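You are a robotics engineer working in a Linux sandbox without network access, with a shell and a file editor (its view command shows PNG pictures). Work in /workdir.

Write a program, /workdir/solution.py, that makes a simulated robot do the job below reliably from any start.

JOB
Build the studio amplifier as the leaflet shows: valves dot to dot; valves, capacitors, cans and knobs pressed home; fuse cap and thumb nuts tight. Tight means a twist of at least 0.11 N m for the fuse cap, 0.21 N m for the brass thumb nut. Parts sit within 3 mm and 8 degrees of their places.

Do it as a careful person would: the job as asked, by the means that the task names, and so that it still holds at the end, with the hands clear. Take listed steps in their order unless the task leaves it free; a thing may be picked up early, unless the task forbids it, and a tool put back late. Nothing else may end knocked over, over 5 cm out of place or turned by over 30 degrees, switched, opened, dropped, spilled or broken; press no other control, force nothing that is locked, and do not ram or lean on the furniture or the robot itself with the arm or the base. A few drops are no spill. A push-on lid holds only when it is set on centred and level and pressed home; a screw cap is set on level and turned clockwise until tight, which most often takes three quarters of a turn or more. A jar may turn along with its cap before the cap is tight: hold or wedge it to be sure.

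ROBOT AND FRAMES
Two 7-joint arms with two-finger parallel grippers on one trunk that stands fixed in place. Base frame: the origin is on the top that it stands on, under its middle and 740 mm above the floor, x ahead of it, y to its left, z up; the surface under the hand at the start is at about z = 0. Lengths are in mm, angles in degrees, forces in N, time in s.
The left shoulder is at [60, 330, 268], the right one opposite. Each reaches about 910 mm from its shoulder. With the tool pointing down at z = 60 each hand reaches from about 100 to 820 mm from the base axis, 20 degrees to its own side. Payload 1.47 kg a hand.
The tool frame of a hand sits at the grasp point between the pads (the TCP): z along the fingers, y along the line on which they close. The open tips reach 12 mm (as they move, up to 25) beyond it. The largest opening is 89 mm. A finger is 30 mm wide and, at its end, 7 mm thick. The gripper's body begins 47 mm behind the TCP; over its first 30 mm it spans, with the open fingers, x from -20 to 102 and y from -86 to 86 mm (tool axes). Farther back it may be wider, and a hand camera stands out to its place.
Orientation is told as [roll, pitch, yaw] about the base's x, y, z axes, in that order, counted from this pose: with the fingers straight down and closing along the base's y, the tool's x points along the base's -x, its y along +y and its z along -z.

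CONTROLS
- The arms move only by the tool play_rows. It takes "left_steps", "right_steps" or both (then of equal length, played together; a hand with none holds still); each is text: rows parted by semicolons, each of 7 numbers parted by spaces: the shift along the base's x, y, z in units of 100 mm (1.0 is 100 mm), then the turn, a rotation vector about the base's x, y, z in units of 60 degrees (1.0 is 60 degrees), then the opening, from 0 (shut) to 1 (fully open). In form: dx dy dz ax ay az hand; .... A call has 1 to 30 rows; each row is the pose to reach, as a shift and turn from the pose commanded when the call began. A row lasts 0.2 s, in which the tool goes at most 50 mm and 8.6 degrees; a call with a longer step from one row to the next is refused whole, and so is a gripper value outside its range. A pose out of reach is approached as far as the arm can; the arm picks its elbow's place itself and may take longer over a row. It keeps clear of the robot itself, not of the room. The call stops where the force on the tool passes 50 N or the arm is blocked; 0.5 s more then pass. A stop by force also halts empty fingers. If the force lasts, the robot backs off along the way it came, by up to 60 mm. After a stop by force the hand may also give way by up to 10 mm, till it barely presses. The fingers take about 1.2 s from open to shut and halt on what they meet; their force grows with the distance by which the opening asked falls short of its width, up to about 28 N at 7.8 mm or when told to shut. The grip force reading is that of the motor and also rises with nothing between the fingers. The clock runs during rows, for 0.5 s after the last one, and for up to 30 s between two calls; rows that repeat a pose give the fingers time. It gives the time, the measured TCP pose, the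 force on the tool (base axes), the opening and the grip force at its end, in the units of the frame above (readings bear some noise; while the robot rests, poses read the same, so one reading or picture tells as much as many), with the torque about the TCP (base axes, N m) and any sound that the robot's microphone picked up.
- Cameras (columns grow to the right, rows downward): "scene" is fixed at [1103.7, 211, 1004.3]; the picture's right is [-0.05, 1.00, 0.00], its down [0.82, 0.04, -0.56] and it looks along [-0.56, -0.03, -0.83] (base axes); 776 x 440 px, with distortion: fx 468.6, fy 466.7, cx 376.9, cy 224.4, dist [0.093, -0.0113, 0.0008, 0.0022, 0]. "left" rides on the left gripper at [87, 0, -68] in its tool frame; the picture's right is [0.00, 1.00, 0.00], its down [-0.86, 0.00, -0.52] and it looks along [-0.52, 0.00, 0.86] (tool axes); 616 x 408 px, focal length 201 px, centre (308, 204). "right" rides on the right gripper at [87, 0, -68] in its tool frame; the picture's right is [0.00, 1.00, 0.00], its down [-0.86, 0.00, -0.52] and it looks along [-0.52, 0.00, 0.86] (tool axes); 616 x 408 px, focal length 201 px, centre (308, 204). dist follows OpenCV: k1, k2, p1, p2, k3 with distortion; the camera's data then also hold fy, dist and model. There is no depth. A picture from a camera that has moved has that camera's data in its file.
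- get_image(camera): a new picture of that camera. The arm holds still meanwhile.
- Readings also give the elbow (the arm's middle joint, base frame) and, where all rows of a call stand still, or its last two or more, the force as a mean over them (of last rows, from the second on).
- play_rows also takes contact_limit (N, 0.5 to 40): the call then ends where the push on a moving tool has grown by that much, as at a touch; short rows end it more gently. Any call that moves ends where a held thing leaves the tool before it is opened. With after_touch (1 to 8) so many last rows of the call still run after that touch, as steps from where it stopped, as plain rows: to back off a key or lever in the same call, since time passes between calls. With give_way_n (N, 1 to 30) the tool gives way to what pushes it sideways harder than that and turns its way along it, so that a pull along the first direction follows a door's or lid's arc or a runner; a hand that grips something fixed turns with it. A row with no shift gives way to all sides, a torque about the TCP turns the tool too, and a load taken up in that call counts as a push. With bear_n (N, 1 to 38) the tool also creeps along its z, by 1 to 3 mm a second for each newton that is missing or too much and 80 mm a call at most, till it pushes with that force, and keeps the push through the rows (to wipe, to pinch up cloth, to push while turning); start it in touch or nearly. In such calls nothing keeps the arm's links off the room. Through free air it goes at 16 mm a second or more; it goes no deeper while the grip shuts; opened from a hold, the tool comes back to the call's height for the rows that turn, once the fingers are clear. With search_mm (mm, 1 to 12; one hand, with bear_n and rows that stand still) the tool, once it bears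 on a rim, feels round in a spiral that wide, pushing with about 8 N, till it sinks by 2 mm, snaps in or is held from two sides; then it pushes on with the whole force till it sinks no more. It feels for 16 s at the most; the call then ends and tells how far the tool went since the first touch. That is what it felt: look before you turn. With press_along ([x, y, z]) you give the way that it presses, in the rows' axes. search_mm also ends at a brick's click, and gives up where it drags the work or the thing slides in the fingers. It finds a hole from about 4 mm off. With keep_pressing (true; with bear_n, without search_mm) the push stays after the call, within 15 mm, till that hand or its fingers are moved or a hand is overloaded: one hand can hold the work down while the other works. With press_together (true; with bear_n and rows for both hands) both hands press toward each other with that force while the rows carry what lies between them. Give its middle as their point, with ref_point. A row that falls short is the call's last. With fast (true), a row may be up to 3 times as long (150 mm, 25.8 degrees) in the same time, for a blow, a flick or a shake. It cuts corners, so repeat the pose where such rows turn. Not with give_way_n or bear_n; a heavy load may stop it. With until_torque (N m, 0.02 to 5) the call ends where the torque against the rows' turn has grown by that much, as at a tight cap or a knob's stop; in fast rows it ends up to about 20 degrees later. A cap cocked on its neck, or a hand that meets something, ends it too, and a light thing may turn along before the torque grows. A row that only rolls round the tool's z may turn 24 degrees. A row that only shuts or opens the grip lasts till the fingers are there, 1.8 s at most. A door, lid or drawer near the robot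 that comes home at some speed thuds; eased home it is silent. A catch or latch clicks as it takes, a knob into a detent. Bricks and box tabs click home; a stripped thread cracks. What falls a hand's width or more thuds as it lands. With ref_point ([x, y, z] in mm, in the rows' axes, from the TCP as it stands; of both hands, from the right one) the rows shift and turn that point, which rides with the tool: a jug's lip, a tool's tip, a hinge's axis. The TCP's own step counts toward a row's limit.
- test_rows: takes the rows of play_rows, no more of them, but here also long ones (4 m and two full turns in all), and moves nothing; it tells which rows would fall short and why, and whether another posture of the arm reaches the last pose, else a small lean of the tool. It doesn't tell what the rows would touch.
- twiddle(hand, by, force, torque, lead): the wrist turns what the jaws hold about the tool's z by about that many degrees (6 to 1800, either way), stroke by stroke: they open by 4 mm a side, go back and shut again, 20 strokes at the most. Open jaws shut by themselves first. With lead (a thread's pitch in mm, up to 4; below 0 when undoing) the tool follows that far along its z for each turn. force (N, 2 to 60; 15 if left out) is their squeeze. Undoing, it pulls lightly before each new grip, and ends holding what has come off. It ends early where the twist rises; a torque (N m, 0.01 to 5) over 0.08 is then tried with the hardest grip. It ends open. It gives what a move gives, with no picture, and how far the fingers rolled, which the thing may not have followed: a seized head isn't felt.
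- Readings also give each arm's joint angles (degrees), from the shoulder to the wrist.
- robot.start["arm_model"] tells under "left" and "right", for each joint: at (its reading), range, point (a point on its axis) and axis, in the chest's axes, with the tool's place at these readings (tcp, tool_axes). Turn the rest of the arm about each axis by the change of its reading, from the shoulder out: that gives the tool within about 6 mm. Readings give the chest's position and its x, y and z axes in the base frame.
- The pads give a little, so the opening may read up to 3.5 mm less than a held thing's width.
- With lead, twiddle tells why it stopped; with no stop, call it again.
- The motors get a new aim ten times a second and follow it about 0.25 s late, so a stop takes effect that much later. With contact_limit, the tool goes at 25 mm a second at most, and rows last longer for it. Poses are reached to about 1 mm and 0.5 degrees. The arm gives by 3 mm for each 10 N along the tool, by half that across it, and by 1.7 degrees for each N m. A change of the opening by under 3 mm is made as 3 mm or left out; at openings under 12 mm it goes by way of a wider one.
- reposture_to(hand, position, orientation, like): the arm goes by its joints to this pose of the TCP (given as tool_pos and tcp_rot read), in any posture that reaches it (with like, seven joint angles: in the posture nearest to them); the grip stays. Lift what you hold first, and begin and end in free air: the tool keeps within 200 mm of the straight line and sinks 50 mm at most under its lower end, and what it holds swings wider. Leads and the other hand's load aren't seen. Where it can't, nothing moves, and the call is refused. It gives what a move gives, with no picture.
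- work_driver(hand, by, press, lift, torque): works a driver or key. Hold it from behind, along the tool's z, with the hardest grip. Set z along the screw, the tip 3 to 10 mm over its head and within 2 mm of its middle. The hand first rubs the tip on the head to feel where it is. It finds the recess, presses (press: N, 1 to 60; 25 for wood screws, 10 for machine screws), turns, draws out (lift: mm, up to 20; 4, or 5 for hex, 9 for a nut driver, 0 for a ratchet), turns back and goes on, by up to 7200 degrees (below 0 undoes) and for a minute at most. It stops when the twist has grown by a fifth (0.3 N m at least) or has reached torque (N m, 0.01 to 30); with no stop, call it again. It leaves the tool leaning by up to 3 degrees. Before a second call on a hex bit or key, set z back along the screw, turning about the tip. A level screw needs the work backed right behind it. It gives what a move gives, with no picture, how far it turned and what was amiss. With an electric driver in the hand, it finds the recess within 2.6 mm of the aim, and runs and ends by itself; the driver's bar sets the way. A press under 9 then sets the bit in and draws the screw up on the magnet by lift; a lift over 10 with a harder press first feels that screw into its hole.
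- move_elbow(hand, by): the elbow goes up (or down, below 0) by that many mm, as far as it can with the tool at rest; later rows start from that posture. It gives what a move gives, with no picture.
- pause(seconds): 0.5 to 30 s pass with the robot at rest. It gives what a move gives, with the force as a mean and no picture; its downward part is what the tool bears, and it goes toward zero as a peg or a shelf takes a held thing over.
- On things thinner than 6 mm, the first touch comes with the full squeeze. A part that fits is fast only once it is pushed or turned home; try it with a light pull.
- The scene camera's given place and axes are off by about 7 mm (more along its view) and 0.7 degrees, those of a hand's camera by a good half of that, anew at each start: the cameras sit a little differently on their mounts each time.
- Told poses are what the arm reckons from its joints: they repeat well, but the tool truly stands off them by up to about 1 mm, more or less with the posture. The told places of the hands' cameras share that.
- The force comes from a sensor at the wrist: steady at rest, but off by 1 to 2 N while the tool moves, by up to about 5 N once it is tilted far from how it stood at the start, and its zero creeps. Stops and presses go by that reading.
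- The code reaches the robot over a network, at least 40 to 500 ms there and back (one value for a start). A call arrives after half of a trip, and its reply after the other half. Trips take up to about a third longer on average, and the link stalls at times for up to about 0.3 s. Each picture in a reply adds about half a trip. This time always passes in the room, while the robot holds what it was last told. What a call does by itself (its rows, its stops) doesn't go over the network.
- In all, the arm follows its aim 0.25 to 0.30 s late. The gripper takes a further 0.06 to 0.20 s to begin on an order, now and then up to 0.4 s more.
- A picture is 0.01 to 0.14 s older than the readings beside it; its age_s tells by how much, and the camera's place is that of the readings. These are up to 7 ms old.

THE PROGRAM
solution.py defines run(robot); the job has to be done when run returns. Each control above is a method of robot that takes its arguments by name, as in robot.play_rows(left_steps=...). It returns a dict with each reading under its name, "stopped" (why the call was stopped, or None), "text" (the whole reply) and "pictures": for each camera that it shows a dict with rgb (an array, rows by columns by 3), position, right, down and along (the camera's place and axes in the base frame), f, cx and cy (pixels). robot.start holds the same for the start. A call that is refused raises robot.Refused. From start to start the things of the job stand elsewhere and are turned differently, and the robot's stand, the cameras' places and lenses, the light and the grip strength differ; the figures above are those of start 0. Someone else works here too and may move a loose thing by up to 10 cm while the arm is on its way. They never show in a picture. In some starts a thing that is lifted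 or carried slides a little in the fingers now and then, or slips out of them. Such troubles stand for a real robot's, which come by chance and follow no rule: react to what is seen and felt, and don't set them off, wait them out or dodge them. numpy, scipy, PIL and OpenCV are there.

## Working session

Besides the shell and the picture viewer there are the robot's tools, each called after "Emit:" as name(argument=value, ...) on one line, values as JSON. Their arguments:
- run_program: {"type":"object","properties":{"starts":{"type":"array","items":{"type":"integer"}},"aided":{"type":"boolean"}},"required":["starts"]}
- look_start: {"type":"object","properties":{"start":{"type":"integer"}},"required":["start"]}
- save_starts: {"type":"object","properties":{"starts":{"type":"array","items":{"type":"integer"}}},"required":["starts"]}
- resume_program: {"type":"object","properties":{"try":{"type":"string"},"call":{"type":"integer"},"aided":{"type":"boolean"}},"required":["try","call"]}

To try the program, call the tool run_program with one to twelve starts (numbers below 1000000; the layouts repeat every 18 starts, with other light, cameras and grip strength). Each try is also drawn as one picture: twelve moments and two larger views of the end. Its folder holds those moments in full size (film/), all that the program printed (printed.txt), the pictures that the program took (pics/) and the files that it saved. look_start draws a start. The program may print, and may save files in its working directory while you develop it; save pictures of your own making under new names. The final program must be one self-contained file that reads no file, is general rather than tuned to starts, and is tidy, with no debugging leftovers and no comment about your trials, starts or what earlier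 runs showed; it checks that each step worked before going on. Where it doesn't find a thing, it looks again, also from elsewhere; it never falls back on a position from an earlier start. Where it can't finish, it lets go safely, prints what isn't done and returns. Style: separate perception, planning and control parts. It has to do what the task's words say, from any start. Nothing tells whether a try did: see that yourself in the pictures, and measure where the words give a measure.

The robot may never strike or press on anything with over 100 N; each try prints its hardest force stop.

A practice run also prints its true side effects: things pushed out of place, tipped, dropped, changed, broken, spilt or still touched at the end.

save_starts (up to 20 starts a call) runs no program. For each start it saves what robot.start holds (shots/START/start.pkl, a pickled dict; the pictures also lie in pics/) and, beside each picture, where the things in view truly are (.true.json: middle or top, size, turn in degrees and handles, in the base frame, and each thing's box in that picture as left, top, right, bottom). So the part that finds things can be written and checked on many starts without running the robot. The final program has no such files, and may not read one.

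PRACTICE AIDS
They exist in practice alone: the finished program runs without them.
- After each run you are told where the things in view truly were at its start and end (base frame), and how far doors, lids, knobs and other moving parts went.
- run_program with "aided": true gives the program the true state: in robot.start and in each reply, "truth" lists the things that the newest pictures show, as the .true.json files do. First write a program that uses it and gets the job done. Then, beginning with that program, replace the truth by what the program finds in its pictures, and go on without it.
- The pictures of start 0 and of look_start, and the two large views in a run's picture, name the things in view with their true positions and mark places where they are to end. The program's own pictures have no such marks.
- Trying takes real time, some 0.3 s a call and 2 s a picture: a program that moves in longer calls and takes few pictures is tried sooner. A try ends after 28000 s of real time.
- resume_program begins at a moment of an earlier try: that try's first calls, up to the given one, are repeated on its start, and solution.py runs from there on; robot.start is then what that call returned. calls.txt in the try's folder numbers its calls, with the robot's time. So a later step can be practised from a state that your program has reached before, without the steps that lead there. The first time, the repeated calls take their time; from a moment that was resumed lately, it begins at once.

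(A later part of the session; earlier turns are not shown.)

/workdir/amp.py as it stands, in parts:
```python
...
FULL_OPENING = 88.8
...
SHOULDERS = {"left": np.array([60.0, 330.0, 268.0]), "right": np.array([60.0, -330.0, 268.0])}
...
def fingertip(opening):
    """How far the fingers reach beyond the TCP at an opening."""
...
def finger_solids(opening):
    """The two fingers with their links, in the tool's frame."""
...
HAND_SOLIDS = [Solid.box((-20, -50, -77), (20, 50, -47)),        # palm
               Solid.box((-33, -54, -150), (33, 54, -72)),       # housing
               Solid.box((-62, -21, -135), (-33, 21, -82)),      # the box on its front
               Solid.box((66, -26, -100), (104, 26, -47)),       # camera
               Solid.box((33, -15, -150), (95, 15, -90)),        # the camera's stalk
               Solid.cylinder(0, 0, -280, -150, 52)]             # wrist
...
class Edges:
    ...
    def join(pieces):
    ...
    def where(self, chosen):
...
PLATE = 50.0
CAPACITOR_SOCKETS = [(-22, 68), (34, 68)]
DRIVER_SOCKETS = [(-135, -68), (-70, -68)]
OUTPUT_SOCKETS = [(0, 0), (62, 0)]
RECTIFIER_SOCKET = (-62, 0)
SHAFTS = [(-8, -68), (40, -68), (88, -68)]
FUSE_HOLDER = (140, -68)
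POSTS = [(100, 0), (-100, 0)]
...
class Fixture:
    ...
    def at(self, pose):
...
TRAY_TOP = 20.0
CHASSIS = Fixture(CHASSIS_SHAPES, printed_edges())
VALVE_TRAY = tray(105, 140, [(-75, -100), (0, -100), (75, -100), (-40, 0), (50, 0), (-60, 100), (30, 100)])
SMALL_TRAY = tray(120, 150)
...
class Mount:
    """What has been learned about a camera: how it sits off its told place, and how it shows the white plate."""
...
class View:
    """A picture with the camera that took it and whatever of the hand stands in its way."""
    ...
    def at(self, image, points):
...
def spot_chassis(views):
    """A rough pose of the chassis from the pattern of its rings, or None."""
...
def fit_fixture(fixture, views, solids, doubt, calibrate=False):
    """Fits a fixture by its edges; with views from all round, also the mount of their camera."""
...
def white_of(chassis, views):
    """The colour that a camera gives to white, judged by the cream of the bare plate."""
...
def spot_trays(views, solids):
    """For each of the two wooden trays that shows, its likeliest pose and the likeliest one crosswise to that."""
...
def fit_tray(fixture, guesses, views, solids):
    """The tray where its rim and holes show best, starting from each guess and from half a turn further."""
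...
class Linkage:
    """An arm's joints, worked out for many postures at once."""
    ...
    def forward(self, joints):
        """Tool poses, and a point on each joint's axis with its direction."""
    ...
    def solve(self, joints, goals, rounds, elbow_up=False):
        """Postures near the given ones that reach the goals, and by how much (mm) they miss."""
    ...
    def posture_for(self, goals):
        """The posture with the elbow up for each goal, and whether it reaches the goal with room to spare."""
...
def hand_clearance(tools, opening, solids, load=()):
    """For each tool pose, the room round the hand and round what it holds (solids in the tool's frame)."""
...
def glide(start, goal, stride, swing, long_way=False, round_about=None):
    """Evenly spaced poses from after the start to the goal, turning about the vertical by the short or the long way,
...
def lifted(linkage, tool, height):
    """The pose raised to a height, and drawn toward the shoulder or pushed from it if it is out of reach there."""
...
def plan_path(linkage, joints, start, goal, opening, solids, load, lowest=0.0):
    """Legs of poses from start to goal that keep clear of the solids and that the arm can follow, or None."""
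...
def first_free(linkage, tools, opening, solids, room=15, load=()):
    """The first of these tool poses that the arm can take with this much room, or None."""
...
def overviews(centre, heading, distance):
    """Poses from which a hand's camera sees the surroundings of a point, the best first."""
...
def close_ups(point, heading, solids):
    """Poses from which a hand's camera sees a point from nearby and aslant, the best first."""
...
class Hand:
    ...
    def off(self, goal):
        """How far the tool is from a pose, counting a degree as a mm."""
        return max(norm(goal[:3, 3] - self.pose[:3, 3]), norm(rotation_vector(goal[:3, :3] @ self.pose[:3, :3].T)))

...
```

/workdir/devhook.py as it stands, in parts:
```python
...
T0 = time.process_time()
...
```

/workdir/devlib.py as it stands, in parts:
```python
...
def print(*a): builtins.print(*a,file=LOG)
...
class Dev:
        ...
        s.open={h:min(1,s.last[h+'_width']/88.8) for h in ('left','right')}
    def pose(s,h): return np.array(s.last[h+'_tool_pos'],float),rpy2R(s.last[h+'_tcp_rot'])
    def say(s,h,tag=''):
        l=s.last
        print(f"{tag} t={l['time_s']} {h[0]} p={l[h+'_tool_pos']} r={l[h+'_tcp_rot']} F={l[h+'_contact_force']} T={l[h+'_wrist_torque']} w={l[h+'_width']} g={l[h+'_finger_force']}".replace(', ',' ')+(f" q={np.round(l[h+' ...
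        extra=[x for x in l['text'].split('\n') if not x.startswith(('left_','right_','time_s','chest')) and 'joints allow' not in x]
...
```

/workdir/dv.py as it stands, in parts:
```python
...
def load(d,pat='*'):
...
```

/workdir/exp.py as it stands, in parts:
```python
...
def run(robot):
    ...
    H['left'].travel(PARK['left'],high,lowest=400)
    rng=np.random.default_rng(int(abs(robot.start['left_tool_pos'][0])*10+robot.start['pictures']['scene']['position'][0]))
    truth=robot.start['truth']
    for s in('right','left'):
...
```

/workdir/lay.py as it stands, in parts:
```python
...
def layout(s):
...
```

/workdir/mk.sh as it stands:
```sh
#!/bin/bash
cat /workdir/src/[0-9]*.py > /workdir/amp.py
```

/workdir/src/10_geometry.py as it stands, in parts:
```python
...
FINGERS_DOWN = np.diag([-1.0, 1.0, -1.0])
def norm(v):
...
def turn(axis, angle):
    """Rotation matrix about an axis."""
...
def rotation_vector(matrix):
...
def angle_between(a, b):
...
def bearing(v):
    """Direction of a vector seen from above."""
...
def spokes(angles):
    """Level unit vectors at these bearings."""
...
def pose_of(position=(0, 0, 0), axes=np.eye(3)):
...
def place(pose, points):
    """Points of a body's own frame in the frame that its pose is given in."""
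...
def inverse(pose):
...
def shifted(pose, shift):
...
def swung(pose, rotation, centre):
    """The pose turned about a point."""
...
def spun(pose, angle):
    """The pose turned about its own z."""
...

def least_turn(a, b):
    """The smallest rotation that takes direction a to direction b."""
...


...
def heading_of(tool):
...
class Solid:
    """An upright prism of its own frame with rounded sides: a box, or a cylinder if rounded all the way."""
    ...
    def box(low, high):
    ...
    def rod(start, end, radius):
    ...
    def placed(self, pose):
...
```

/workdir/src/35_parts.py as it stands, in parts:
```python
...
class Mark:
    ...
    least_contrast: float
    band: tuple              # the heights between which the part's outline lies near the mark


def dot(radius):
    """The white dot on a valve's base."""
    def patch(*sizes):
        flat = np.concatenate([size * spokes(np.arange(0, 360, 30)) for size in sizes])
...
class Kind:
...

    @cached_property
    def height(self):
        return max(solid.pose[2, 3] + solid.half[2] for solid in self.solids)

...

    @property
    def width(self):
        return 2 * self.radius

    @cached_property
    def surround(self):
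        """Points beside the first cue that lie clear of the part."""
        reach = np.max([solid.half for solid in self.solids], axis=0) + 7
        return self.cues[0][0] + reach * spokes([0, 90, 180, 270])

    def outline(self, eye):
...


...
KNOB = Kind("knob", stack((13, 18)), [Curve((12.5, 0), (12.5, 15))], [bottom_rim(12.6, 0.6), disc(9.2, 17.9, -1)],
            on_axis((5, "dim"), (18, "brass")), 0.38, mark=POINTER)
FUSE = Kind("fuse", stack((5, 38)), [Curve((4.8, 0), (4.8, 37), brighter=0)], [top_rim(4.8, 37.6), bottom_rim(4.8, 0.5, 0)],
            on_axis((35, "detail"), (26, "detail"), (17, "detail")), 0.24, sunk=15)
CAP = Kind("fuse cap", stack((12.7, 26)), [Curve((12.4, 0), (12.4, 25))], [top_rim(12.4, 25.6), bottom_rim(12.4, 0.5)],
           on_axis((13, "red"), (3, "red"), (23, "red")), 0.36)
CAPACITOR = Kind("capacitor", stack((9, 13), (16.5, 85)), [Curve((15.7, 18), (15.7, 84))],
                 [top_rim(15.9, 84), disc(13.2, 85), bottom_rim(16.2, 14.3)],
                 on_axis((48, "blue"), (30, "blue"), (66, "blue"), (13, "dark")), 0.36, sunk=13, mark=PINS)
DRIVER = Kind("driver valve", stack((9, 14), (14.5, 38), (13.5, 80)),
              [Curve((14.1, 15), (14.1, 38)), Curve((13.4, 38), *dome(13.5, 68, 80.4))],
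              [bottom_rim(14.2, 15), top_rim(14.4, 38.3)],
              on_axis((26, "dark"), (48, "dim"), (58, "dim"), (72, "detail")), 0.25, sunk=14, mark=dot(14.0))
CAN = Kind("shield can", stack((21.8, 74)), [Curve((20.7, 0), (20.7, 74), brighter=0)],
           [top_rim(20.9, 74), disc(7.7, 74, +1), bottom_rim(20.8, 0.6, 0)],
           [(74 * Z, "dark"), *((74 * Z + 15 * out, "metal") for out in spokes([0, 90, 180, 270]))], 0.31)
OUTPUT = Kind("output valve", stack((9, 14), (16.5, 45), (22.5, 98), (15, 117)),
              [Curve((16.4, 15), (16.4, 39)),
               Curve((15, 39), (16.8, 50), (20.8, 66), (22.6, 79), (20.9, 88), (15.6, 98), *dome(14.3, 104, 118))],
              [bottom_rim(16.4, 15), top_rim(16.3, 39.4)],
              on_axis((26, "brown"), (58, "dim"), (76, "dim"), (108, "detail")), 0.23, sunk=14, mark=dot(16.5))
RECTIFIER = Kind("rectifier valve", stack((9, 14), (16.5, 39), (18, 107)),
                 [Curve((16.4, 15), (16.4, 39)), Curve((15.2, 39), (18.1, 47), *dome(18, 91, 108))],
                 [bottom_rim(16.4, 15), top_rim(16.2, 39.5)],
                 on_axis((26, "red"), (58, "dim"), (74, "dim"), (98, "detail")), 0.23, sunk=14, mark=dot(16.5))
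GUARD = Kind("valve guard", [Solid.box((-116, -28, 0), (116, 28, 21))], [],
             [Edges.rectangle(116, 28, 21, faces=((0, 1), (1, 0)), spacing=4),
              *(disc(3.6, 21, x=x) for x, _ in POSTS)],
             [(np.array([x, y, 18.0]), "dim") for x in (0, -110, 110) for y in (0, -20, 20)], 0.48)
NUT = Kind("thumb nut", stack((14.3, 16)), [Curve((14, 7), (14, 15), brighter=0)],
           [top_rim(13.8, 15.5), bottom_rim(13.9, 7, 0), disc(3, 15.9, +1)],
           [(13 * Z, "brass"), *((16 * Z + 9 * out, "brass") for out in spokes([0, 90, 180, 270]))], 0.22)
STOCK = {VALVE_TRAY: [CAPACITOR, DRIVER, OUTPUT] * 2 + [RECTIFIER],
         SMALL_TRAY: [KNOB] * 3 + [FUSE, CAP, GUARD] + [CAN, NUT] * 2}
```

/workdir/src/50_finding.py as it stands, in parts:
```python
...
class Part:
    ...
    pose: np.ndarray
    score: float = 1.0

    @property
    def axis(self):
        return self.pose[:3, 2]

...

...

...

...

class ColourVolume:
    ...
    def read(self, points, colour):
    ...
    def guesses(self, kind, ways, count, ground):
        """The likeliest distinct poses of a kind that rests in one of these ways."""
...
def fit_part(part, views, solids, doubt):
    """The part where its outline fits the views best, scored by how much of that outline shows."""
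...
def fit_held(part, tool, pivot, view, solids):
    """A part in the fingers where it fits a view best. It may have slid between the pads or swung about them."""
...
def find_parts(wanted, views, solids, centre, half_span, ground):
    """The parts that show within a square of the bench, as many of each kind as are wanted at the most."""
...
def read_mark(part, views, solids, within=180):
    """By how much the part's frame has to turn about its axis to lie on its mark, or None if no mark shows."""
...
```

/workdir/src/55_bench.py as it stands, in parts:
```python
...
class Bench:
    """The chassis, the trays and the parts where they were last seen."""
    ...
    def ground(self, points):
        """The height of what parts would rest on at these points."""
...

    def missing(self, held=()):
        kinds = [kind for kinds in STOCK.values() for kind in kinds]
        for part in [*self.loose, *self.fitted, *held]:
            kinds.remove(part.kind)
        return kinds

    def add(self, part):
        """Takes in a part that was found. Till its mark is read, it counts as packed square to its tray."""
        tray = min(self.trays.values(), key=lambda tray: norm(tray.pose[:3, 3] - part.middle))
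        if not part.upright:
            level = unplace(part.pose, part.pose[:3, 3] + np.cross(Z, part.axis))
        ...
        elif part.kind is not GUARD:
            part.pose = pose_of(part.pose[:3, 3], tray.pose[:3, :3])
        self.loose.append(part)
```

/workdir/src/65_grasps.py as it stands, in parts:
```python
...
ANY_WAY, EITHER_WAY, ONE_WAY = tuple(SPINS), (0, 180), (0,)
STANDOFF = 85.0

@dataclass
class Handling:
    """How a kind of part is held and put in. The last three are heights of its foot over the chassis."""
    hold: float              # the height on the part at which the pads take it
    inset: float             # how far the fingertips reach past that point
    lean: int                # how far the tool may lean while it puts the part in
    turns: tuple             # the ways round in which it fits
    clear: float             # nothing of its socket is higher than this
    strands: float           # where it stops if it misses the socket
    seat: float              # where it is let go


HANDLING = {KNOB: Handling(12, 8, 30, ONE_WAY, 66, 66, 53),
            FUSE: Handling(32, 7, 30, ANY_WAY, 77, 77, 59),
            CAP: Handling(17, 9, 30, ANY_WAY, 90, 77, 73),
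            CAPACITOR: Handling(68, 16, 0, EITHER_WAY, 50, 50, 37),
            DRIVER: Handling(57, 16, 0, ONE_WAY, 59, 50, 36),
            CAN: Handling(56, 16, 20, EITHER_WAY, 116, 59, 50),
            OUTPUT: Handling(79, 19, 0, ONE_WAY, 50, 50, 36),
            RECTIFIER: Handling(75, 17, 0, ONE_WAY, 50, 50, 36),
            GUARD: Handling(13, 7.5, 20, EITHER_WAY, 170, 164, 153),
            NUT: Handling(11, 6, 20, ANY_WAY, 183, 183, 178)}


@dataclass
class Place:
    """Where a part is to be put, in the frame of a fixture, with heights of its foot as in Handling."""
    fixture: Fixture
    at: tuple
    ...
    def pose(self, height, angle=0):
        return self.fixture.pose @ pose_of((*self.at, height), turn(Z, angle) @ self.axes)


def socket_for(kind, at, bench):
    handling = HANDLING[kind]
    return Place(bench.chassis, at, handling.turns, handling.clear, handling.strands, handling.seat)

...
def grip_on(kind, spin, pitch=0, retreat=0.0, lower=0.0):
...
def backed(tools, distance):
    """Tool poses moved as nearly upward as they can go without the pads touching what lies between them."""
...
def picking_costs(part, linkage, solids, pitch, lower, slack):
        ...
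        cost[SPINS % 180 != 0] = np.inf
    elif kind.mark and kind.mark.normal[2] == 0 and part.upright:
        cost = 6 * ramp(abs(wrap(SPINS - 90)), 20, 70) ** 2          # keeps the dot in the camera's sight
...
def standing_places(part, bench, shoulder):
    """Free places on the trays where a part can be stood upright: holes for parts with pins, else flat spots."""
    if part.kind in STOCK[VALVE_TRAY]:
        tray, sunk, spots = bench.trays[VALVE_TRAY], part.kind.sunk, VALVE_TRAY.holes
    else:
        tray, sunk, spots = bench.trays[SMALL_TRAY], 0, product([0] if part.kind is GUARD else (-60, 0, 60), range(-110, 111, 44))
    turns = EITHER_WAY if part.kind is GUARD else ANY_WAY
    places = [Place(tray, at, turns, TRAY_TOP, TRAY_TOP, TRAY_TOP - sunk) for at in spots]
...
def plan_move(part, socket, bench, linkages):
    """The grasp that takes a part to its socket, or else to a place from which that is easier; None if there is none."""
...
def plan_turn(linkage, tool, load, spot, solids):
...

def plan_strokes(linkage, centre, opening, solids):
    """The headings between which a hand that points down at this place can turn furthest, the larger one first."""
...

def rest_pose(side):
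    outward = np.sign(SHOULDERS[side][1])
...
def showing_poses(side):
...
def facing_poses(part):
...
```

```bash
cd /workdir; python - <<'E'
import re
def sub(p,a,b,n=1):
    s=open(p).read();assert a in s,(p,a);open(p,'w').write(s.replace(a,b,n))
# handling table
p='src/65_grasps.py';s=open(p).read()
i=s.index('@dataclass\nclass Handling');j=s.index('@dataclass\nclass Place')
s=s[:i]+'''@dataclass
class Handling:
    """How a kind of part is held and put in. Clear, strands, seat and home are heights of its foot over the bench."""
    hold: float              # the height on the part at which the pads take it
    inset: float             # how far the fingertips reach past that point
    lean: int                # how far the tool may lean while it puts the part in
    turns: tuple             # the ways round in which it fits
    clear: float             # nothing of its socket is higher than this
    strands: float           # where it stops if it misses the socket
    seat: float              # how far the hand takes it down
    home: float              # where it ends
    snaps: bool = False      # whether it has to be pressed home
    torque: float = 0.0      # the twist (N m) to which it is screwed down


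HANDLING = {KNOB: Handling(12, 8, 30, ONE_WAY, 66, 66, 53, 53, snaps=True),
            FUSE: Handling(32, 7, 30, ANY_WAY, 77, 77, 57, 52),
            CAP: Handling(17, 9, 30, ANY_WAY, 90, 77, 73, 68, torque=0.2),
            CAPACITOR: Handling(68, 16, 0, EITHER_WAY, 50, 50, 37, 37, snaps=True),
            DRIVER: Handling(57, 16, 0, ONE_WAY, 59, 50, 36, 36, snaps=True),
            CAN: Handling(56, 16, 20, EITHER_WAY, 116, 59, 50, 50, snaps=True),
            OUTPUT: Handling(79, 19, 0, ONE_WAY, 50, 50, 36, 36, snaps=True),
            RECTIFIER: Handling(75, 17, 0, ONE_WAY, 50, 50, 36, 36, snaps=True),
            GUARD: Handling(13, 7.5, 20, EITHER_WAY, 170, 164, 153, 150),
            NUT: Handling(11, 6, 20, ANY_WAY, 183, 183, 178, 171, torque=0.32)}


'''+s[j:]
i=s.index('def plan_strokes');j=s.index('def rest_pose')
s=s[:i]+'''def turning_room(linkage, joints, tool, centre, way, opening, solids):
    """How far a hand can turn about the vertical through a point: anticlockwise for way 1, clockwise for -1."""
    angles = way * np.arange(10, 301, 10)
    tools = np.array([swung(tool, turn(Z, angle), centre) for angle in angles])
    rolled = -linkage.roll * way * joints[6] + abs(angles)
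    free = linkage.posture_for(tools)[1] & (rolled < 155) & (hand_clearance(backed(tools, 4), opening, solids) > 4)
    return 10 * int(np.argmin(np.append(free, False)))


def nearest_side(point):
    return min(SHOULDERS, key=lambda side: norm(SHOULDERS[side] - point))


'''+s[j:]
s=s.replace('''        return self.fixture.pose @ pose_of((*self.at, height), turn(Z, angle) @ self.axes)
''','''        return self.fixture.pose @ pose_of((*self.at, height), turn(Z, angle) @ self.axes)

    def takes(self, height):
        """Whether a part whose foot is at this height has found its way in."""
        return height < max(self.seat + 2.5, (self.seat + self.strands) / 2)
''')
open(p,'w').write(s)
sub('src/50_finding.py','''    score: float = 1.0

''','''    score: float = 1.0
    examined: bool = False   # whether it has been looked at closely from all round

''')
sub('src/35_parts.py','''    band: tuple              # the heights between which the part's outline lies near the mark
''','''    band: tuple              # the heights between which the part's outline lies near the mark

    @property
    def face(self):
        return ("foot", "side", "top")[int(self.normal[2]) + 1]
''')
sub('src/35_parts.py','''    @cached_property
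    def surround(self):''','''    def marked_on(self, *faces):
        return self.mark is not None and self.mark.face in faces

    @cached_property
    def surround(self):''')
sub('src/65_grasps.py','kind.mark and kind.mark.normal[2] == 0 and part.upright','kind.marked_on("side") and part.upright')
sub('src/55_bench.py','''    def missing(self, held=()):
        kinds = [kind for kinds in STOCK.values() for kind in kinds]
        for part in [*self.loose, *self.fitted, *held]:
            kinds.remove(part.kind)
        return kinds
''','''    @property
    def missing(self):
        kinds = [kind for kinds in STOCK.values() for kind in kinds]
        for part in [*self.loose, *self.fitted]:
            kinds.remove(part.kind)
        return kinds

    def tray_of(self, kind):
        return next(self.trays[model] for model, kinds in STOCK.items() if kind in kinds)
''')
sub('src/55_bench.py','''        tray = min(self.trays.values(), key=lambda tray: norm(tray.pose[:3, 3] - part.middle))
''','')
sub('src/55_bench.py','tray.pose[:3, :3])','self.tray_of(part.kind).pose[:3, :3])')
sub('src/65_grasps.py','''    if part.kind in STOCK[VALVE_TRAY]:
        tray, sunk, spots = bench.trays[VALVE_TRAY], part.kind.sunk, VALVE_TRAY.holes
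    else:
        tray, sunk, spots = bench.trays[SMALL_TRAY], 0, product([0] if part.kind is GUARD else (-60, 0, 60), range(-110, 111, 44))
''','''    tray = bench.tray_of(part.kind)
    spots = tray.holes or product([0] if part.kind is GUARD else (-60, 0, 60), range(-110, 111, 44))
    sunk = part.kind.sunk if tray.holes else 0
''')
E
cat > src/70_control.py <<'E'
# ======================================================================================================================
# Control: the hands
# ======================================================================================================================

TRAVEL_HEIGHT, RESTING_HEIGHT = 230.0, 400.0


class Setback(Exception):
    """A step did not go as planned; looking again and retrying may mend it."""


class Hand:
    """One arm with its gripper and camera. Rows are reckoned from the pose that was last measured."""

    def __init__(self, robot, side):
        self.robot, self.side = robot, side
        self.linkage = Linkage(robot.start["arm_model"][side], np.array(robot.start["chest position"]))
        self.mount = Mount()
        self.reading = robot.start
        self.order = min(1.0, self.opening / FULL_OPENING)
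        self.load = None         # the part in the fingers, in the tool's frame

    def value(self, name):
        return np.array(self.reading[f"{self.side}_{name}"], float)

    @property
    def pose(self):
        axes = Rotation.from_euler("xyz", self.value("tcp_rot"), degrees=True).as_matrix() @ FINGERS_DOWN
        return pose_of(self.value("tool_pos"), axes)

    @property
    def joints(self):
        return self.value("joint angles")

    @property
    def opening(self):
        return float(self.value("width"))

    @property
    def held(self):
        return replace(self.load, pose=self.pose @ self.load.pose)

    @property
    def foot_height(self):
        return self.held.pose[2, 3]

    @property
    def cargo(self):
        return self.load.solids if self.load else []

    @property
    def solids(self):
        """The room that the arm takes up."""
        points = self.linkage.forward(self.joints[None])[1][0]
        links = [Solid.rod(points[1], points[3], 60), Solid.rod(points[3], points[5], 55)]
        return links + [solid.placed(self.pose) for solid in HAND_SOLIDS + finger_solids(self.opening) + self.cargo]

    @property
    def resting(self):
        return self.off(rest_pose(self.side)) < 20

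    def holds(self, kind):
        return 0.6 * kind.width < self.opening < kind.width + 3.5

    def off(self, goal):
        """How far the tool is from a pose, counting a degree as a mm."""
        return pose_gap(self.pose, goal)

    def call(self, control, **arguments):
        try:
            reply = getattr(self.robot, control)(**arguments)
        except self.robot.Refused as refusal:
            raise Setback(f"the robot refused a move: {refusal}") from None
        self.reading = {**self.reading, **reply}
        return reply

    def play(self, poses, opening=None, **options):
        """Plays the poses as rows, in as many calls as it takes; returns the last reply."""
        if opening is not None:
            self.order = float(np.clip(opening / FULL_OPENING, 0, 1))
        origin, poses = self.pose, list(poses)
        while True:
            rows = []
            for pose in poses[:30]:
                twist = rotation_vector(pose[:3, :3] @ origin[:3, :3].T)
                if norm(twist) > 152:
                    break
                rows.append([*(pose[:3, 3] - origin[:3, 3]) / 100, *twist / 60, self.order])
            text = ";".join(" ".join(f"{number:.5f}" for number in row) for row in rows)
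            reply = self.call("play_rows", **{f"{self.side}_steps": text}, **options)
            if self.load and "left the tool" in reply["text"]:
                self.grip(0)
            if self.load and not self.holds(self.load.kind):
                raise Setback(f"the {self.load.kind.name} slipped out of the fingers")
            origin, poses = poses[len(rows) - 1], poses[len(rows):]
            if reply["stopped"] or not poses:
                return reply

    def line(self, goal, stride=30, **options):
        return self.play(glide(self.pose, goal, stride, 8), **options)

    def settle(self, goal, within=0.3):
        for _ in range(2):
            if self.off(goal) > within:
                self.line(goal)

    def touch(self, goal, force, stride=3):
        """Moves toward a pose till something pushes back with this force; tells whether something did."""
        return bool(self.line(goal, stride, contact_limit=force)["stopped"])

    def bear(self, force, rows=3, **options):
        """Pushes straight down with this force; tells whether something snapped home."""
        return "snap" in self.play([self.pose] * rows, bear_n=force, press_along=[0, 0, -1], **options)["text"]

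    def withdraw(self, distance=STANDOFF):
        self.line(backed(self.pose, distance), 20)

    def grip(self, opening):
        self.play([self.pose], opening)

    def release(self, slack=9):
        self.load = None
        self.grip(self.opening + slack)

    def sweep(self, legs, opening=None):
        """Runs quickly through the legs of a planned path, resting at its corners."""
        rows = [pose for leg in legs for pose in [*leg[1:-1:2], leg[-1], leg[-1]]]
        if rows and self.play(rows, opening, fast=True)["stopped"]:
            raise Setback("the hand was stopped on its way")

    def reposture(self, goal):
        """Goes to a pose in free air in the posture with the elbow up."""
        orientation = Rotation.from_matrix(goal[:3, :3] @ FINGERS_DOWN).as_euler("xyz", degrees=True)
        self.call("reposture_to", hand=self.side, position=goal[:3, 3].tolist(), orientation=orientation.tolist(),
                  like=self.linkage.posture_for([goal])[0][0].tolist())

    def travel(self, goal, solids, opening, lowest):
        """Goes round or over the solids to a pose in free air, changing the arm's posture on the way if need be."""
        def path_to(pose, lowest):
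            width = max(self.opening, opening or 0)
            return plan_path(self.linkage, self.joints, self.pose, pose, width, solids, self.cargo, lowest)

        for again in (False, True):
            legs = path_to(goal, lowest)
            if again or legs is None or abs(self.joints[2]) > 35:
                lift = path_to(lifted(self.linkage, self.pose, RESTING_HEIGHT), 0)
                if lift is not None:
                    self.sweep(lift)
                    self.reposture(lifted(self.linkage, goal, RESTING_HEIGHT))
                    legs = path_to(goal, lowest)
            if legs is None:
                raise Setback("there is no clear way for the hand")
            self.sweep(legs, opening)
            if self.off(goal) < 8:
                return
        raise Setback("the arm falls short")

    def view(self, picture=None):
        picture = picture or self.call("get_image", camera=self.side)["pictures"][self.side]
        blind = [solid.placed(self.pose) for solid in finger_solids(self.opening) + HAND_SOLIDS[:2]]
        return View(picture, self.mount, blind)


class Arms:
    """The two hands, kept clear of the things on the bench and of each other."""

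    def __init__(self, robot, bench):
        self.hands, self.bench = {side: Hand(robot, side) for side in SHOULDERS}, bench

    def other(self, hand):
        return next(other for other in self.hands.values() if other is not hand)

    def obstacles(self, hand):
        return self.bench.obstacles() + self.other(hand).solids

    def use(self, side):
        """A hand, once the other one is out of its way."""
        self.park(self.other(self.hands[side]))
        return self.hands[side]

    def park(self, hand):
        if not hand.resting:
            hand.travel(rest_pose(hand.side), self.obstacles(hand), None, RESTING_HEIGHT)

    def go(self, hand, goal, opening=None):
        """Takes a hand to a pose: straight there if that is nearly above or below it, else high over the bench."""
        hop = pose_gap(shifted(hand.pose, (goal[2, 3] - hand.pose[2, 3]) * Z), goal) < 25
        hand.travel(goal, self.obstacles(hand), opening, RESTING_HEIGHT if hand.resting else 0 if hop else TRAVEL_HEIGHT)

    def look(self, hand, tools, floor=0.0):
        """A view from the first of these poses that the hand can get to above this floor, or None."""
        solids = [*self.obstacles(hand), Solid.box((-200, -900, -50), (1200, 900, floor))]
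        opening = hand.opening if hand.load else FULL_OPENING
        tool = first_free(hand.linkage, tools, opening, solids, load=hand.cargo)
        if tool is None:
            return None
        try:
            self.go(hand, tool, None if hand.load else opening)
        except Setback:
            if hand.load:
                raise
            return None
        return hand.view()


E
cat > src/75_scout.py <<'E'
# ======================================================================================================================
# Control: looking
# ======================================================================================================================

TALLEST_LOOSE = 140.0


class Scout:
    """Takes the hands' cameras to where there is something to see, and keeps the bench up to date."""

    def __init__(self, arms, bench):
        self.arms, self.bench = arms, bench

    def look_round(self, hand, centre, distance, spread=0 * X):
        """Views of a place from all round."""
        away = bearing(centre - SHOULDERS[hand.side])
        shots = [(40, 0, 0), (110, 1, 40), (180, 0, -20), (250, -1, 40), (320, 0, 0)]
        views = [self.arms.look(hand, overviews(centre + aside * spread, away + heading, distance + further), TALLEST_LOOSE)
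                 for heading, aside, further in shots]
        return [view for view in views if view]

    def survey(self, pictures):
        """Finds the chassis, the trays and the parts, and learns how the hands' cameras sit."""
        bench, scene = self.bench, View(pictures["scene"], Mount())
        guess = spot_chassis([scene, *(hand.view(pictures[side]) for side, hand in self.arms.hands.items())])
        sides = ["right", "left"]
        for side in sides * 2:
            hand = self.arms.use(side)
            views = self.locate_chassis(hand, guess, calibrate=True)
            guess = bench.chassis.pose
            hand.mount.white, scene.mount.white = white_of(bench.chassis, views), white_of(bench.chassis, [scene])
            for model, poses in spot_trays([*views, scene], bench.solids()).items():
                if model not in bench.trays and nearest_side(poses[0][:3, 3]) == side:
                    self.survey_tray(hand, model, poses, views)
            if len(bench.trays) == len(STOCK) and side == sides[-1]:
                return
        raise Setback("the trays are not to be seen")

    def locate_chassis(self, hand, guess, calibrate=False):
        """Finds the chassis near a guess, or else anywhere ahead; returns the views that show it."""
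        for ahead in ((450, 0), (450, 250), (450, -250), (650, 0)):
            pose = pose_of((*ahead, 0)) if guess is None else guess
            views = self.look_round(hand, place(pose, PLATE * Z), 300, 50 * pose[:3, 0])
            if guess is not None and len(views) > 2:
                error = hand.mount.error
                fit = fit_fixture(CHASSIS.at(guess), views, hand.solids[-1:] * 0, 10, calibrate)
                if fit.support > 0.45:
                    self.bench.chassis = self.bench.chassis or CHASSIS.at(fit.pose)
                    self.bench.chassis.pose = fit.pose
                    return views
                hand.mount.error = error
            guess = spot_chassis(views)
        raise Setback("the chassis is not to be seen")

    def survey_tray(self, hand, model, guesses, views):
        bench = self.bench
        views = views + self.look_round(hand, place(guesses[0], TRAY_TOP * Z), 330)
        bench.trays[model] = fit_tray(model, guesses, views, bench.solids())

        def beside_chassis(points):
            level = bench.ground(points)
            return np.where(level < PLATE, level, -100)

        for part in find_parts(STOCK[model], views, bench.solids(), bench.trays[model].pose[:3, 3], 300, beside_chassis):
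            bench.add(part)

    def take_stock(self, near=()):
        """Makes sure of the doubtful parts, and looks for the missing ones: at the given places, then further out."""
        bench = self.bench
        for part in [part for part in bench.loose if not part.examined and (part.score < 0.22 or not part.upright)]:
            self.examine(part)
        middles = [bench.tray_of(kind).pose[:3, 3] for kind in bench.missing[:1]] + [bench.chassis.pose[:3, 3]]
        for centre in [*near, *middles, *(middle + 220 * out for middle in middles for out in spokes([0, 90, 180, 270]))]:
            if not bench.missing:
                return
            centre = centre * (1, 1, 0)
            views = self.look_round(self.arms.use(nearest_side(centre)), centre + TRAY_TOP * Z, 300)
            for part in find_parts(3 * bench.missing, views, bench.solids(), centre, 220, bench.ground) if views else []:
                if part.kind in bench.missing:
                    bench.add(part)
                    self.examine(part)

    def examine(self, part):
        """Looks at a loose part closely from three sides, and strikes it off if it is not there."""
        kind, solids = part.kind, self.bench.solids(without=part)
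        point = place(part.pose, (30 if kind.marked_on("side") and part.upright else kind.height / 2) * Z)
        views = []
        for side in sorted(SHOULDERS, key=lambda side: side != nearest_side(self.bench.tray_of(kind).pose[:3, 3])):
            if len(views) < 2 and 200 < norm((SHOULDERS[side] - point)[:2]) < 950:
                hand, away = self.arms.use(side), bearing(point - SHOULDERS[side])
                shots = (self.arms.look(hand, close_ups(point, away + heading, solids), TALLEST_LOOSE) for heading in (-115, 0, 115))
                views += [view for view in shots if view]
        seen = fit_part(part, views, solids, 3) if views else part
        if seen.score < kind.shows:
            self.bench.loose.remove(part)
            return False
        part.pose, part.score, part.examined = seen.pose, seen.score, True
        if views and part.upright and kind.marked_on("side", "top"):
            part.pose = spun(part.pose, read_mark(part, views, solids) or 0)
        return True

    def confirm(self, part, view):
        """Brings a loose part up to date from a view; False if the view does not show it there."""
        kind, solids = part.kind, self.bench.solids(without=part)
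        seen = fit_part(part, [view], solids, 2.5 if part.upright else 1)
        if seen.score < kind.shows * (0.6 if part.examined else 1):
            return False
        if part.upright and kind.marked_on("side", "top"):
            angle = read_mark(seen, [view], solids, 40 if kind.marked_on("side") else 180)
            if angle is None and not part.examined:
                return False
            seen.pose = spun(seen.pose, angle or 0)
        part.pose = seen.pose
        return True

    def check_load(self, hand, view):
        """Brings the held part up to date from a view of its own hand."""
        kind, solids = hand.load.kind, self.bench.solids()
        pads = place(hand.pose, (fingertip(hand.opening) - 8) * Z)
        seen = fit_held(hand.held, hand.pose, pads, view, solids)
        if seen.score < 0.6 * kind.shows:
            return False
        angle = read_mark(seen, [view], solids, 25) if kind.marked_on("side", "top") else None
        if angle is not None:
            seen.pose = spun(seen.pose, angle if abs(angle) > 4 else angle / 2)
        hand.load.pose = inverse(hand.pose) @ seen.pose
        return True

    def line_up(self, hand, fixture, doubt):
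        """Sees the held part and the fixture below it in one picture; False if the fixture is not where it was."""
        view = hand.view()
        self.check_load(hand, view)
        fit = fit_fixture(fixture, [view], self.bench.solids() + hand.held.solids, doubt)
        if fit.support > 0.35:
            fixture.pose = fit.pose
        return fit.support > 0.35

    def read_pins(self, hand):
        """Shows the foot of the held part to the other hand's camera, to learn how its pins stand."""
        arms, other = self.arms, self.arms.other(hand)
        pose = first_free(hand.linkage, showing_poses(hand.side), hand.opening, arms.obstacles(hand), load=hand.cargo)
        if pose is None:
            raise Setback("there is no room to show the pins")
        arms.go(hand, pose)
        view = arms.look(other, facing_poses(hand.held))
        arms.park(other)
        angle = read_mark(hand.held, [view], [], 90) if view else None
        if angle is not None:
            hand.load.pose = spun(hand.load.pose, angle)


E
cat > src/80_fitter.py <<'E'
# ======================================================================================================================
# Control: handling the parts
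# ======================================================================================================================

PRESSING_FORCE = 28.0


class Fitter:
    """Takes parts from where they are and puts them in their sockets."""

    def __init__(self, arms, scout, bench):
        self.arms, self.scout, self.bench = arms, scout, bench

    def fit(self, kind, at):
        """Puts a part of this kind in its socket, by way of a tray if it has to be taken anew."""
        socket, handling = socket_for(kind, at, self.bench), HANDLING[kind]
        for _ in range(4):
            hand, spot = self.fetch(kind, socket)
            if spot is socket:
                break
            self.put_down(hand, spot)
        else:
            raise Setback(f"the {kind.name} cannot be taken so that it fits")
        if kind.marked_on("foot"):
            self.scout.read_pins(hand)
        if handling.snaps:
            self.press_in(hand, socket)
        else:
            self.set_in(hand, socket)
            if handling.torque:
                self.screw_down(hand, socket)
            hand.release()
            hand.withdraw()
        self.bench.fitted.append(Part(kind, pose_of((*at, handling.home))))

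    def fetch(self, kind, socket):
        """Picks up a part of this kind; returns the hand that has it and the place to which it can take it."""
        for _ in range(6):
            part, grasp = self.choose(kind, socket)
            hand, planned = self.arms.use(grasp.side), part.pose
            self.arms.go(hand, backed(planned @ grasp.grip, STANDOFF), grasp.opening)
            if not self.scout.confirm(part, hand.view()):
                if not self.scout.examine(part):
                    self.scout.take_stock([part.middle])
            elif pose_gap(planned @ grasp.grip, part.pose @ grasp.grip) < 4:
                self.pick(hand, part, grasp)
                return hand, grasp.place
        raise Setback(f"the {kind.name} is never where it was seen")

    def choose(self, kind, socket):
        """The part of this kind that is easiest to get at, and the grasp for it."""
        bench = self.bench
        home = nearest_side(bench.tray_of(kind).pose[:3, 3])
        linkages = {side: self.arms.hands[side].linkage for side in sorted(SHOULDERS, key=lambda side: side != home)}
        for part in sorted((part for part in bench.loose if part.kind is kind), key=lambda part: not part.upright):
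            if not part.examined and kind.marked_on("side") and not self.scout.examine(part):
                self.scout.take_stock([part.middle])
                raise Setback(f"the {kind.name} was not where it had been seen")
            grasp = plan_move(part, socket, bench, linkages)
            if grasp:
                return part, grasp
        raise Setback(f"no {kind.name} can be got at")

    def pick(self, hand, part, grasp):
        tool = part.pose @ grasp.grip
        hand.line(backed(tool, STANDOFF - 15))
        if abs(hand.opening - grasp.opening) > 3:
            hand.grip(grasp.opening)
        if hand.touch(tool, 6, stride=5) and hand.off(tool) > 2:
            part.examined, part.score = False, 0
            raise Setback(f"the hand met something on its way to the {part.kind.name}")
        hand.settle(tool, 0.8)
        hand.grip(0)
        if not hand.holds(part.kind):
            hand.grip(grasp.opening)
            part.examined, part.score = False, 0
            raise Setback(f"the fingers missed the {part.kind.name}")
        self.bench.loose.remove(part)
        hand.load = Part(part.kind, inverse(grasp.grip), examined=part.examined and part.upright)
        hand.line(shifted(hand.pose, STANDOFF * Z), 15)

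    def aim(self, hand, spot, height, angle):
        """The tool's pose that has the held part's foot at this height over its place."""
        return spot.pose(height, angle) @ inverse(hand.load.pose)

    def bring(self, hand, spot):
        """Carries the held part high over its place and makes sure of that; returns which way round it goes in."""
        height = max(spot.clear + 45, max(shape.pose[2, 3] + shape.half[2] for shape in spot.fixture.shapes) + 15)
        for _ in range(3):
            solids = self.arms.obstacles(hand)
            angle = plan_turn(hand.linkage, hand.pose, hand.load, spot, solids)
            if angle is None:
                raise Setback(f"there is no room to put the {hand.load.kind.name} in as it is held")
            self.arms.go(hand, self.aim(hand, spot, height, angle))
            planned = self.aim(hand, spot, spot.seat, angle)
            if not self.scout.line_up(hand, spot.fixture, 6) and spot.fixture is self.bench.chassis:
                self.scout.locate_chassis(hand, None)
            elif pose_gap(planned, self.aim(hand, spot, spot.seat, angle)) < 5:
                break
        if HANDLING[hand.load.kind].torque and spot.fixture is self.bench.chassis:
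            angle += turning_room(hand.linkage, hand.joints, planned, spot.pose(0)[:3, 3], 1, hand.opening + 9, solids)
            self.roll(hand, spot.pose(0)[:3, 3], angle - bearing((inverse(spot.pose(0)) @ hand.held.pose)[:3, 0]))
        return angle

    def lower(self, hand, spot, angle, depth):
        """Lines the held part up by sight just over its place, and lowers it till it touches or is at this height."""
        hand.line(self.aim(hand, spot, spot.clear + 9, angle), 20)
        self.scout.line_up(hand, spot.fixture, 2)
        hand.settle(self.aim(hand, spot, spot.clear + 6, angle))
        if spot.clear - spot.strands > 30 and hand.touch(self.aim(hand, spot, spot.strands + 8, angle), 3, stride=5):
            return True
        return hand.touch(self.aim(hand, spot, depth, angle), 3)

    def set_in(self, hand, spot):
        """Sets the held part in a place that takes it without force."""
        angle = self.bring(hand, spot)
        for _ in range(3):
            self.lower(hand, spot, angle, spot.seat - 1.5)
            if not spot.takes(hand.foot_height) and hand.load.kind is GUARD:
                hand.bear(6, rows=8, give_way_n=2)
            if not spot.takes(hand.foot_height):
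                hand.bear(8, search_mm=3)
            if spot.takes(hand.foot_height):
                return angle
            hand.line(shifted(hand.pose, (spot.clear + 9 - hand.foot_height) * Z), 10)
        raise Setback(f"the {hand.load.kind.name} finds no way in")

    def put_down(self, hand, spot):
        angle = self.set_in(hand, spot)
        self.bench.loose.append(Part(hand.load.kind, spot.pose(spot.seat, angle), examined=hand.load.examined))
        hand.release(12)
        hand.withdraw()

    def press_in(self, hand, socket):
        """Presses the held part home, turned a little either way if its key finds no way in."""
        kind, angle = hand.load.kind, self.bring(hand, socket)
        for extra in (0, 4, -4, 8, -8):
            home = self.lower(hand, socket, angle + extra, socket.seat - 3) and hand.bear(PRESSING_FORCE, search_mm=4)
            if not home:
                self.scout.check_load(hand, hand.view())
            if home or socket.takes(hand.foot_height):
                hand.release()
                hand.withdraw()
                return None if home else self.press_on(hand, kind, socket)
            hand.line(shifted(hand.pose, (socket.clear + 9 - hand.foot_height) * Z), 10)
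        raise Setback(f"the {kind.name} finds no way in")

    def press_on(self, hand, kind, socket):
        """Presses with the shut fingers on a part that stands in its socket."""
        def tips_at(height):
            return pose_of(socket.pose(height + kind.height)[:3, 3] - fingertip(0) * hand.pose[:3, 2], hand.pose[:3, :3])

        hand.line(tips_at(socket.strands + 15))
        hand.grip(0)
        hand.touch(tips_at(socket.seat - 3), 3)
        snapped = hand.bear(36, rows=10)
        hand.bear(2)
        short = hand.pose[2, 3] - tips_at(socket.seat)[2, 3]
        hand.withdraw()
        if not snapped and abs(short) > 1.5:
            raise Setback(f"the {kind.name} does not go home")

    def roll(self, hand, centre, angle, step=20, **options):
        """Turns a hand about the vertical through a point; tells whether it was stopped."""
        tool = hand.pose
        if angle_between(tool[:3, 2], -Z) > 0.6 or norm((tool[:3, 3] - centre)[:2]) > 4:
            step = min(step, 8)
        angles = np.linspace(0, angle, int(np.ceil(abs(angle) / step)) + 1)[1:]
        return len(angles) > 0 and bool(hand.play([swung(tool, turn(Z, a), centre) for a in angles], **options)["stopped"])

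    def screw_down(self, hand, socket):
        """Turns the held part clockwise, stroke by stroke, till it has been felt to be tight twice running."""
        kind, solids = hand.load.kind, self.arms.obstacles(hand)
        handling, centre, stops = HANDLING[kind], hand.held.pose[:3, 3], 0
        for _ in range(24):
            room = turning_room(hand.linkage, hand.joints, hand.pose, centre, -1, kind.width + 9, solids)
            near = hand.foot_height < handling.home + 3
            stopped = self.roll(hand, centre, -room, 8 if near else 20, bear_n=4, until_torque=handling.torque)
            height = hand.foot_height
            stops = stops + 1 if stopped and height < handling.home + 2.5 else 0
            if stops == 2:
                return
            if stopped and not stops:
                self.roll(hand, centre, 40)
            hand.release()
            tool = pose_of(centre * (1, 1, 0) + max(height, handling.home) * Z) @ grip_on(kind, heading_of(hand.pose))
            hand.line(tool)
            back = turning_room(hand.linkage, hand.joints, tool, centre, 1, kind.width + 9, solids)
            back = min(back, 60) if stops else back
            self.roll(hand, centre, back)
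            hand.settle(swung(tool, turn(Z, back), centre))
            hand.grip(0)
            hand.load = Part(kind, inverse(grip_on(kind, 0)))
        raise Setback(f"the {kind.name} does not come tight")

    def recover(self):
        """After a setback, frees the hands and finds out where things are."""
        for hand in self.arms.hands.values():
            if hand.load and not hand.holds(hand.load.kind):
                lost, hand.load = hand.held.middle, None
                hand.withdraw(max(TRAVEL_HEIGHT - hand.pose[2, 3], 10))
                self.scout.take_stock([lost])
            elif hand.load:
                self.put_back(hand)
            elif hand.pose[2, 3] < TRAVEL_HEIGHT - 40:
                hand.withdraw()
        self.scout.take_stock()

    def put_back(self, hand):
        """Puts the held part on its tray, standing or else lying."""
        bench = self.bench
        hand.line(shifted(hand.pose, max(200 - hand.foot_height, 5) * Z), 15)
        for spot in standing_places(hand.held, bench, SHOULDERS[hand.side]):
            if plan_turn(hand.linkage, hand.pose, hand.load, spot, self.arms.obstacles(hand)) is not None:
                return self.put_down(hand, spot)
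        raise Setback(f"there is no place to put the {hand.load.kind.name} back")


E
cat > src/90_job.py <<'E'
# ======================================================================================================================
# The job
# ======================================================================================================================

STEPS = [*((KNOB, at) for at in SHAFTS),
         (FUSE, FUSE_HOLDER), (CAP, FUSE_HOLDER),
         *((CAPACITOR, at) for at in CAPACITOR_SOCKETS),
         *((DRIVER, at) for at in DRIVER_SOCKETS),
         *((CAN, at) for at in DRIVER_SOCKETS),
         (RECTIFIER, RECTIFIER_SOCKET), *((OUTPUT, at) for at in reversed(OUTPUT_SOCKETS)),
         (GUARD, (0, 0)),
         *((NUT, at) for at in POSTS)]
ATTEMPTS = 5


def persist(step, recover):
    """Does a step, recovering from setbacks and trying again; tells whether it was done."""
    for attempt in range(ATTEMPTS):
        try:
            if attempt:
                recover()
            step()
            return True
        except Setback as setback:
            print(f"Setback: {setback}.")
    return False


def run(robot):
    bench = Bench()
    arms = Arms(robot, bench)
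    scout = Scout(arms, bench)
    fitter = Fitter(arms, scout, bench)
    undone = list(STEPS)
    if persist(lambda: scout.survey(robot.start["pictures"]), lambda: None) and persist(scout.take_stock, lambda: None):
        while undone and persist(lambda: fitter.fit(*undone[0]), fitter.recover):
            undone.pop(0)
    for hand in arms.hands.values():
        if hand.load:
            persist(fitter.recover, lambda: None)
        persist(lambda: arms.park(hand), hand.withdraw)
    print("Not done: " + ", ".join(kind.name for kind, _ in undone) + "." if undone else "The amplifier is built.")
E
python - <<'E'
def sub(p,a,b,n=1):
    s=open(p).read();assert a in s,(p,a);open(p,'w').write(s.replace(a,b,n))
sub('/workdir/src/10_geometry.py','''def least_turn(a, b):''','''def pose_gap(a, b):
    """How far apart two poses are, counting a degree as a mm."""
    return max(norm(a[:3, 3] - b[:3, 3]), norm(rotation_vector(a[:3, :3] @ b[:3, :3].T)))


def least_turn(a, b):''')
sub('/workdir/src/70_control.py','''        """How far the tool is from a pose, counting a degree as a mm."""
''','')
sub('/workdir/src/75_scout.py','hand.solids[-1:] * 0','[]')
E
./mk.sh; python -c "import amp"
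```

```text
(no output)
```

```bash
cd /workdir; python - <<'E'
def sub(p,a,b,n=1):
    s=open(p).read();assert a in s,(p,a);open(p,'w').write(s.replace(a,b,n))
sub('src/80_fitter.py','''            angle += turning_room(hand.linkage, hand.joints, planned, spot.pose(0)[:3, 3], 1, hand.opening + 9, solids)
            self.roll(hand, spot.pose(0)[:3, 3], angle - bearing((inverse(spot.pose(0)) @ hand.held.pose)[:3, 0]))
''','''            back = turning_room(hand.linkage, hand.joints, planned, spot.pose(0)[:3, 3], 1, hand.opening + 9, solids)
            self.roll(hand, hand.held.pose[:3, 3], back)
            angle += back
''')
sub('src/80_fitter.py','> 0.6 or norm','> 1.5 or norm')
E
cat > mock.py <<'E'
"kinematic stand-in for the robot: checks row limits, reach and the program's logic"
from lay import *
import amp
class Fake:
    class Refused(Exception): pass
    def __init__(s,st,L):
        s.start=st;s.L=L;s.t=0;s.n=0;s.pics=0;s.repo=0;s.short=0
        s.q={k:np.array(st[k+'_joint angles']) for k in L};s.T={k:L[k].forward(s.q[k][None])[0][0] for k in L};s.w={k:88.8 for k in L};s.width=0
        s.start={**st,**s.rep()}
    def rep(s,stop=None):
        r=dict(stopped=stop,text='',time_s=s.t)
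        for k in s.L:
            r[k+'_tool_pos']=s.T[k][:3,3];r[k+'_tcp_rot']=Rotation.from_matrix(s.T[k][:3,:3]@FINGERS_DOWN).as_euler('xyz',degrees=True);r[k+'_joint angles']=s.q[k];r[k+'_width']=s.w[k]
            r[k+'_contact_force']=r[k+'_wrist_torque']=[0,0,0]
        return r
    def play_rows(s,left_steps=None,right_steps=None,fast=False,**kw):
        k='left' if left_steps else 'right';rows=np.array([r.split() for r in (left_steps or right_steps).split(';')],float);T0=s.T[k];prev=T0;s.n+=1;s.t+=.8
        assert len(rows)<=30
        for r in rows:
            T=pose_of(T0[:3,3]+100*r[:3],Rotation.from_rotvec(60*r[3:6],degrees=True).as_matrix()@T0[:3,:3]);rv=rotation_vector(T[:3,:3]@prev[:3,:3].T);d=norm(T[:3,3]-prev[:3,3])
            lim=25.8 if fast else 24 if norm(np.cross(rv,T[:3,2]))<1 else 8.6
            assert d<=(150 if fast else 50) and norm(rv)<=lim,(d,rv,fast)
            q,miss=s.L[k].solve(s.q[k][None],T[None],12);s.q[k]=q[0];prev=T;s.t+=.2
            s.T[k]=T if miss[0]<3 else s.L[k].forward(q)[0][0]
        s.short+=miss[0]>=3;s.w[k]=rows[-1,6]*88.8 or s.width
        return s.rep()
    def reposture_to(s,hand,position,orientation,like):
        s.repo+=1;s.t+=3;s.q[hand]=np.array(like);s.T[hand]=pose_of(position,Rotation.from_euler('xyz',orientation,degrees=True).as_matrix()@FINGERS_DOWN);return s.rep()
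def test(s):
    b,L,st=layout(s);R=Fake(st,L);arms=Arms(R,b);sc=Scout(arms,b);F=Fitter(arms,sc,b);out=[]
    for K in b.missing: b.loose.append(Part(K,b.tray_of(K).pose@pose_of((-60,100,6))))
    def view(h,p=None): R.pics+=1;R.t+=.4;return h.pose
    Hand.view=view;amp.fit_part=lambda p,*a:replace(p,score=1);amp.read_mark=lambda *a:0
    sc.confirm=lambda *a:True;sc.check_load=lambda *a:True;sc.line_up=lambda h,*a:h.view() is not None
    pick=F.pick
    def mypick(h,p,g): R.width=p.kind.width;pick(h,p,g)
    F.pick=mypick
    def touch(h,goal,f,stride=3): h.line(goal,stride);return bool(h.load)
    Hand.touch=touch;Hand.bear=lambda h,*a,**k:True
    roll=F.roll;turned=[]
    def myroll(h,c,a,*x,**k):
        roll(h,c,a,*x,**k)
        if k:
            turned.append(-a)
            if len(turned)>1 and sum(turned)>600: h.load.pose=inverse(h.pose)@pose_of((*c[:2],HANDLING[h.load.kind].home));return True
    F.roll=myroll
    for side in('right','left'):
        h=arms.use(side);n=[len(sc.look_round(h,place(b.chassis.pose,PLATE*Z),300,50*b.chassis.pose[:3,0]))]
        n+=[len(sc.look_round(h,place(t.pose,TRAY_TOP*Z),330)) for t in b.trays.values() if nearest_side(t.pose[:3,3])==side];out.append(str(n))
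    sc.take_stock()
    for K,at in STEPS:
        turned.clear();r0=R.repo
        try: F.fit(K,at)
        except Setback as e:
            out.append(f'{K.name}: {e}');break
        if turned: out.append(str(turned[:2]))
        if R.repo>r0: out.append(f'{K.name[:3]}R{R.repo-r0}')
    print(s,f't{R.t:.0f} calls{R.n} pics{R.pics} short{R.short}',*out,flush=True)
for s in map(int,sys.argv[1:]): test(s)
E
./mk.sh; export OMP_NUM_THREADS=1 OPENBLAS_NUM_THREADS=1; time python mock.py 0 2>&1 | tail
```

```text
  File "/workdir/mock.py", line 59, in <module>
    for s in map(int,sys.argv[1:]): test(s)
                                    ~~~~^^^
  File "/workdir/mock.py", line 48, in test
    h=arms.use(side);n=[len(sc.look_round(h,place(b.chassis.pose,PLATE*Z),300,50*b.chassis.pose[:3,0]))]
                            ~~~~~~~~~~~~~^^^^^^^^^^^^^^^^^^^^^^^^^^^^^^^^^^^^^^^^^^^^^^^^^^^^^^^^^^^^^
  File "/workdir/amp.py", line 1663, in look_round
    return [view for view in views if view]
                                      ^^^^
ValueError: The truth value of an array with more than one element is ambiguous. Use a.any() or a.all()
real	0m1.125s
user	0m0.907s
sys	0m0.126s
```

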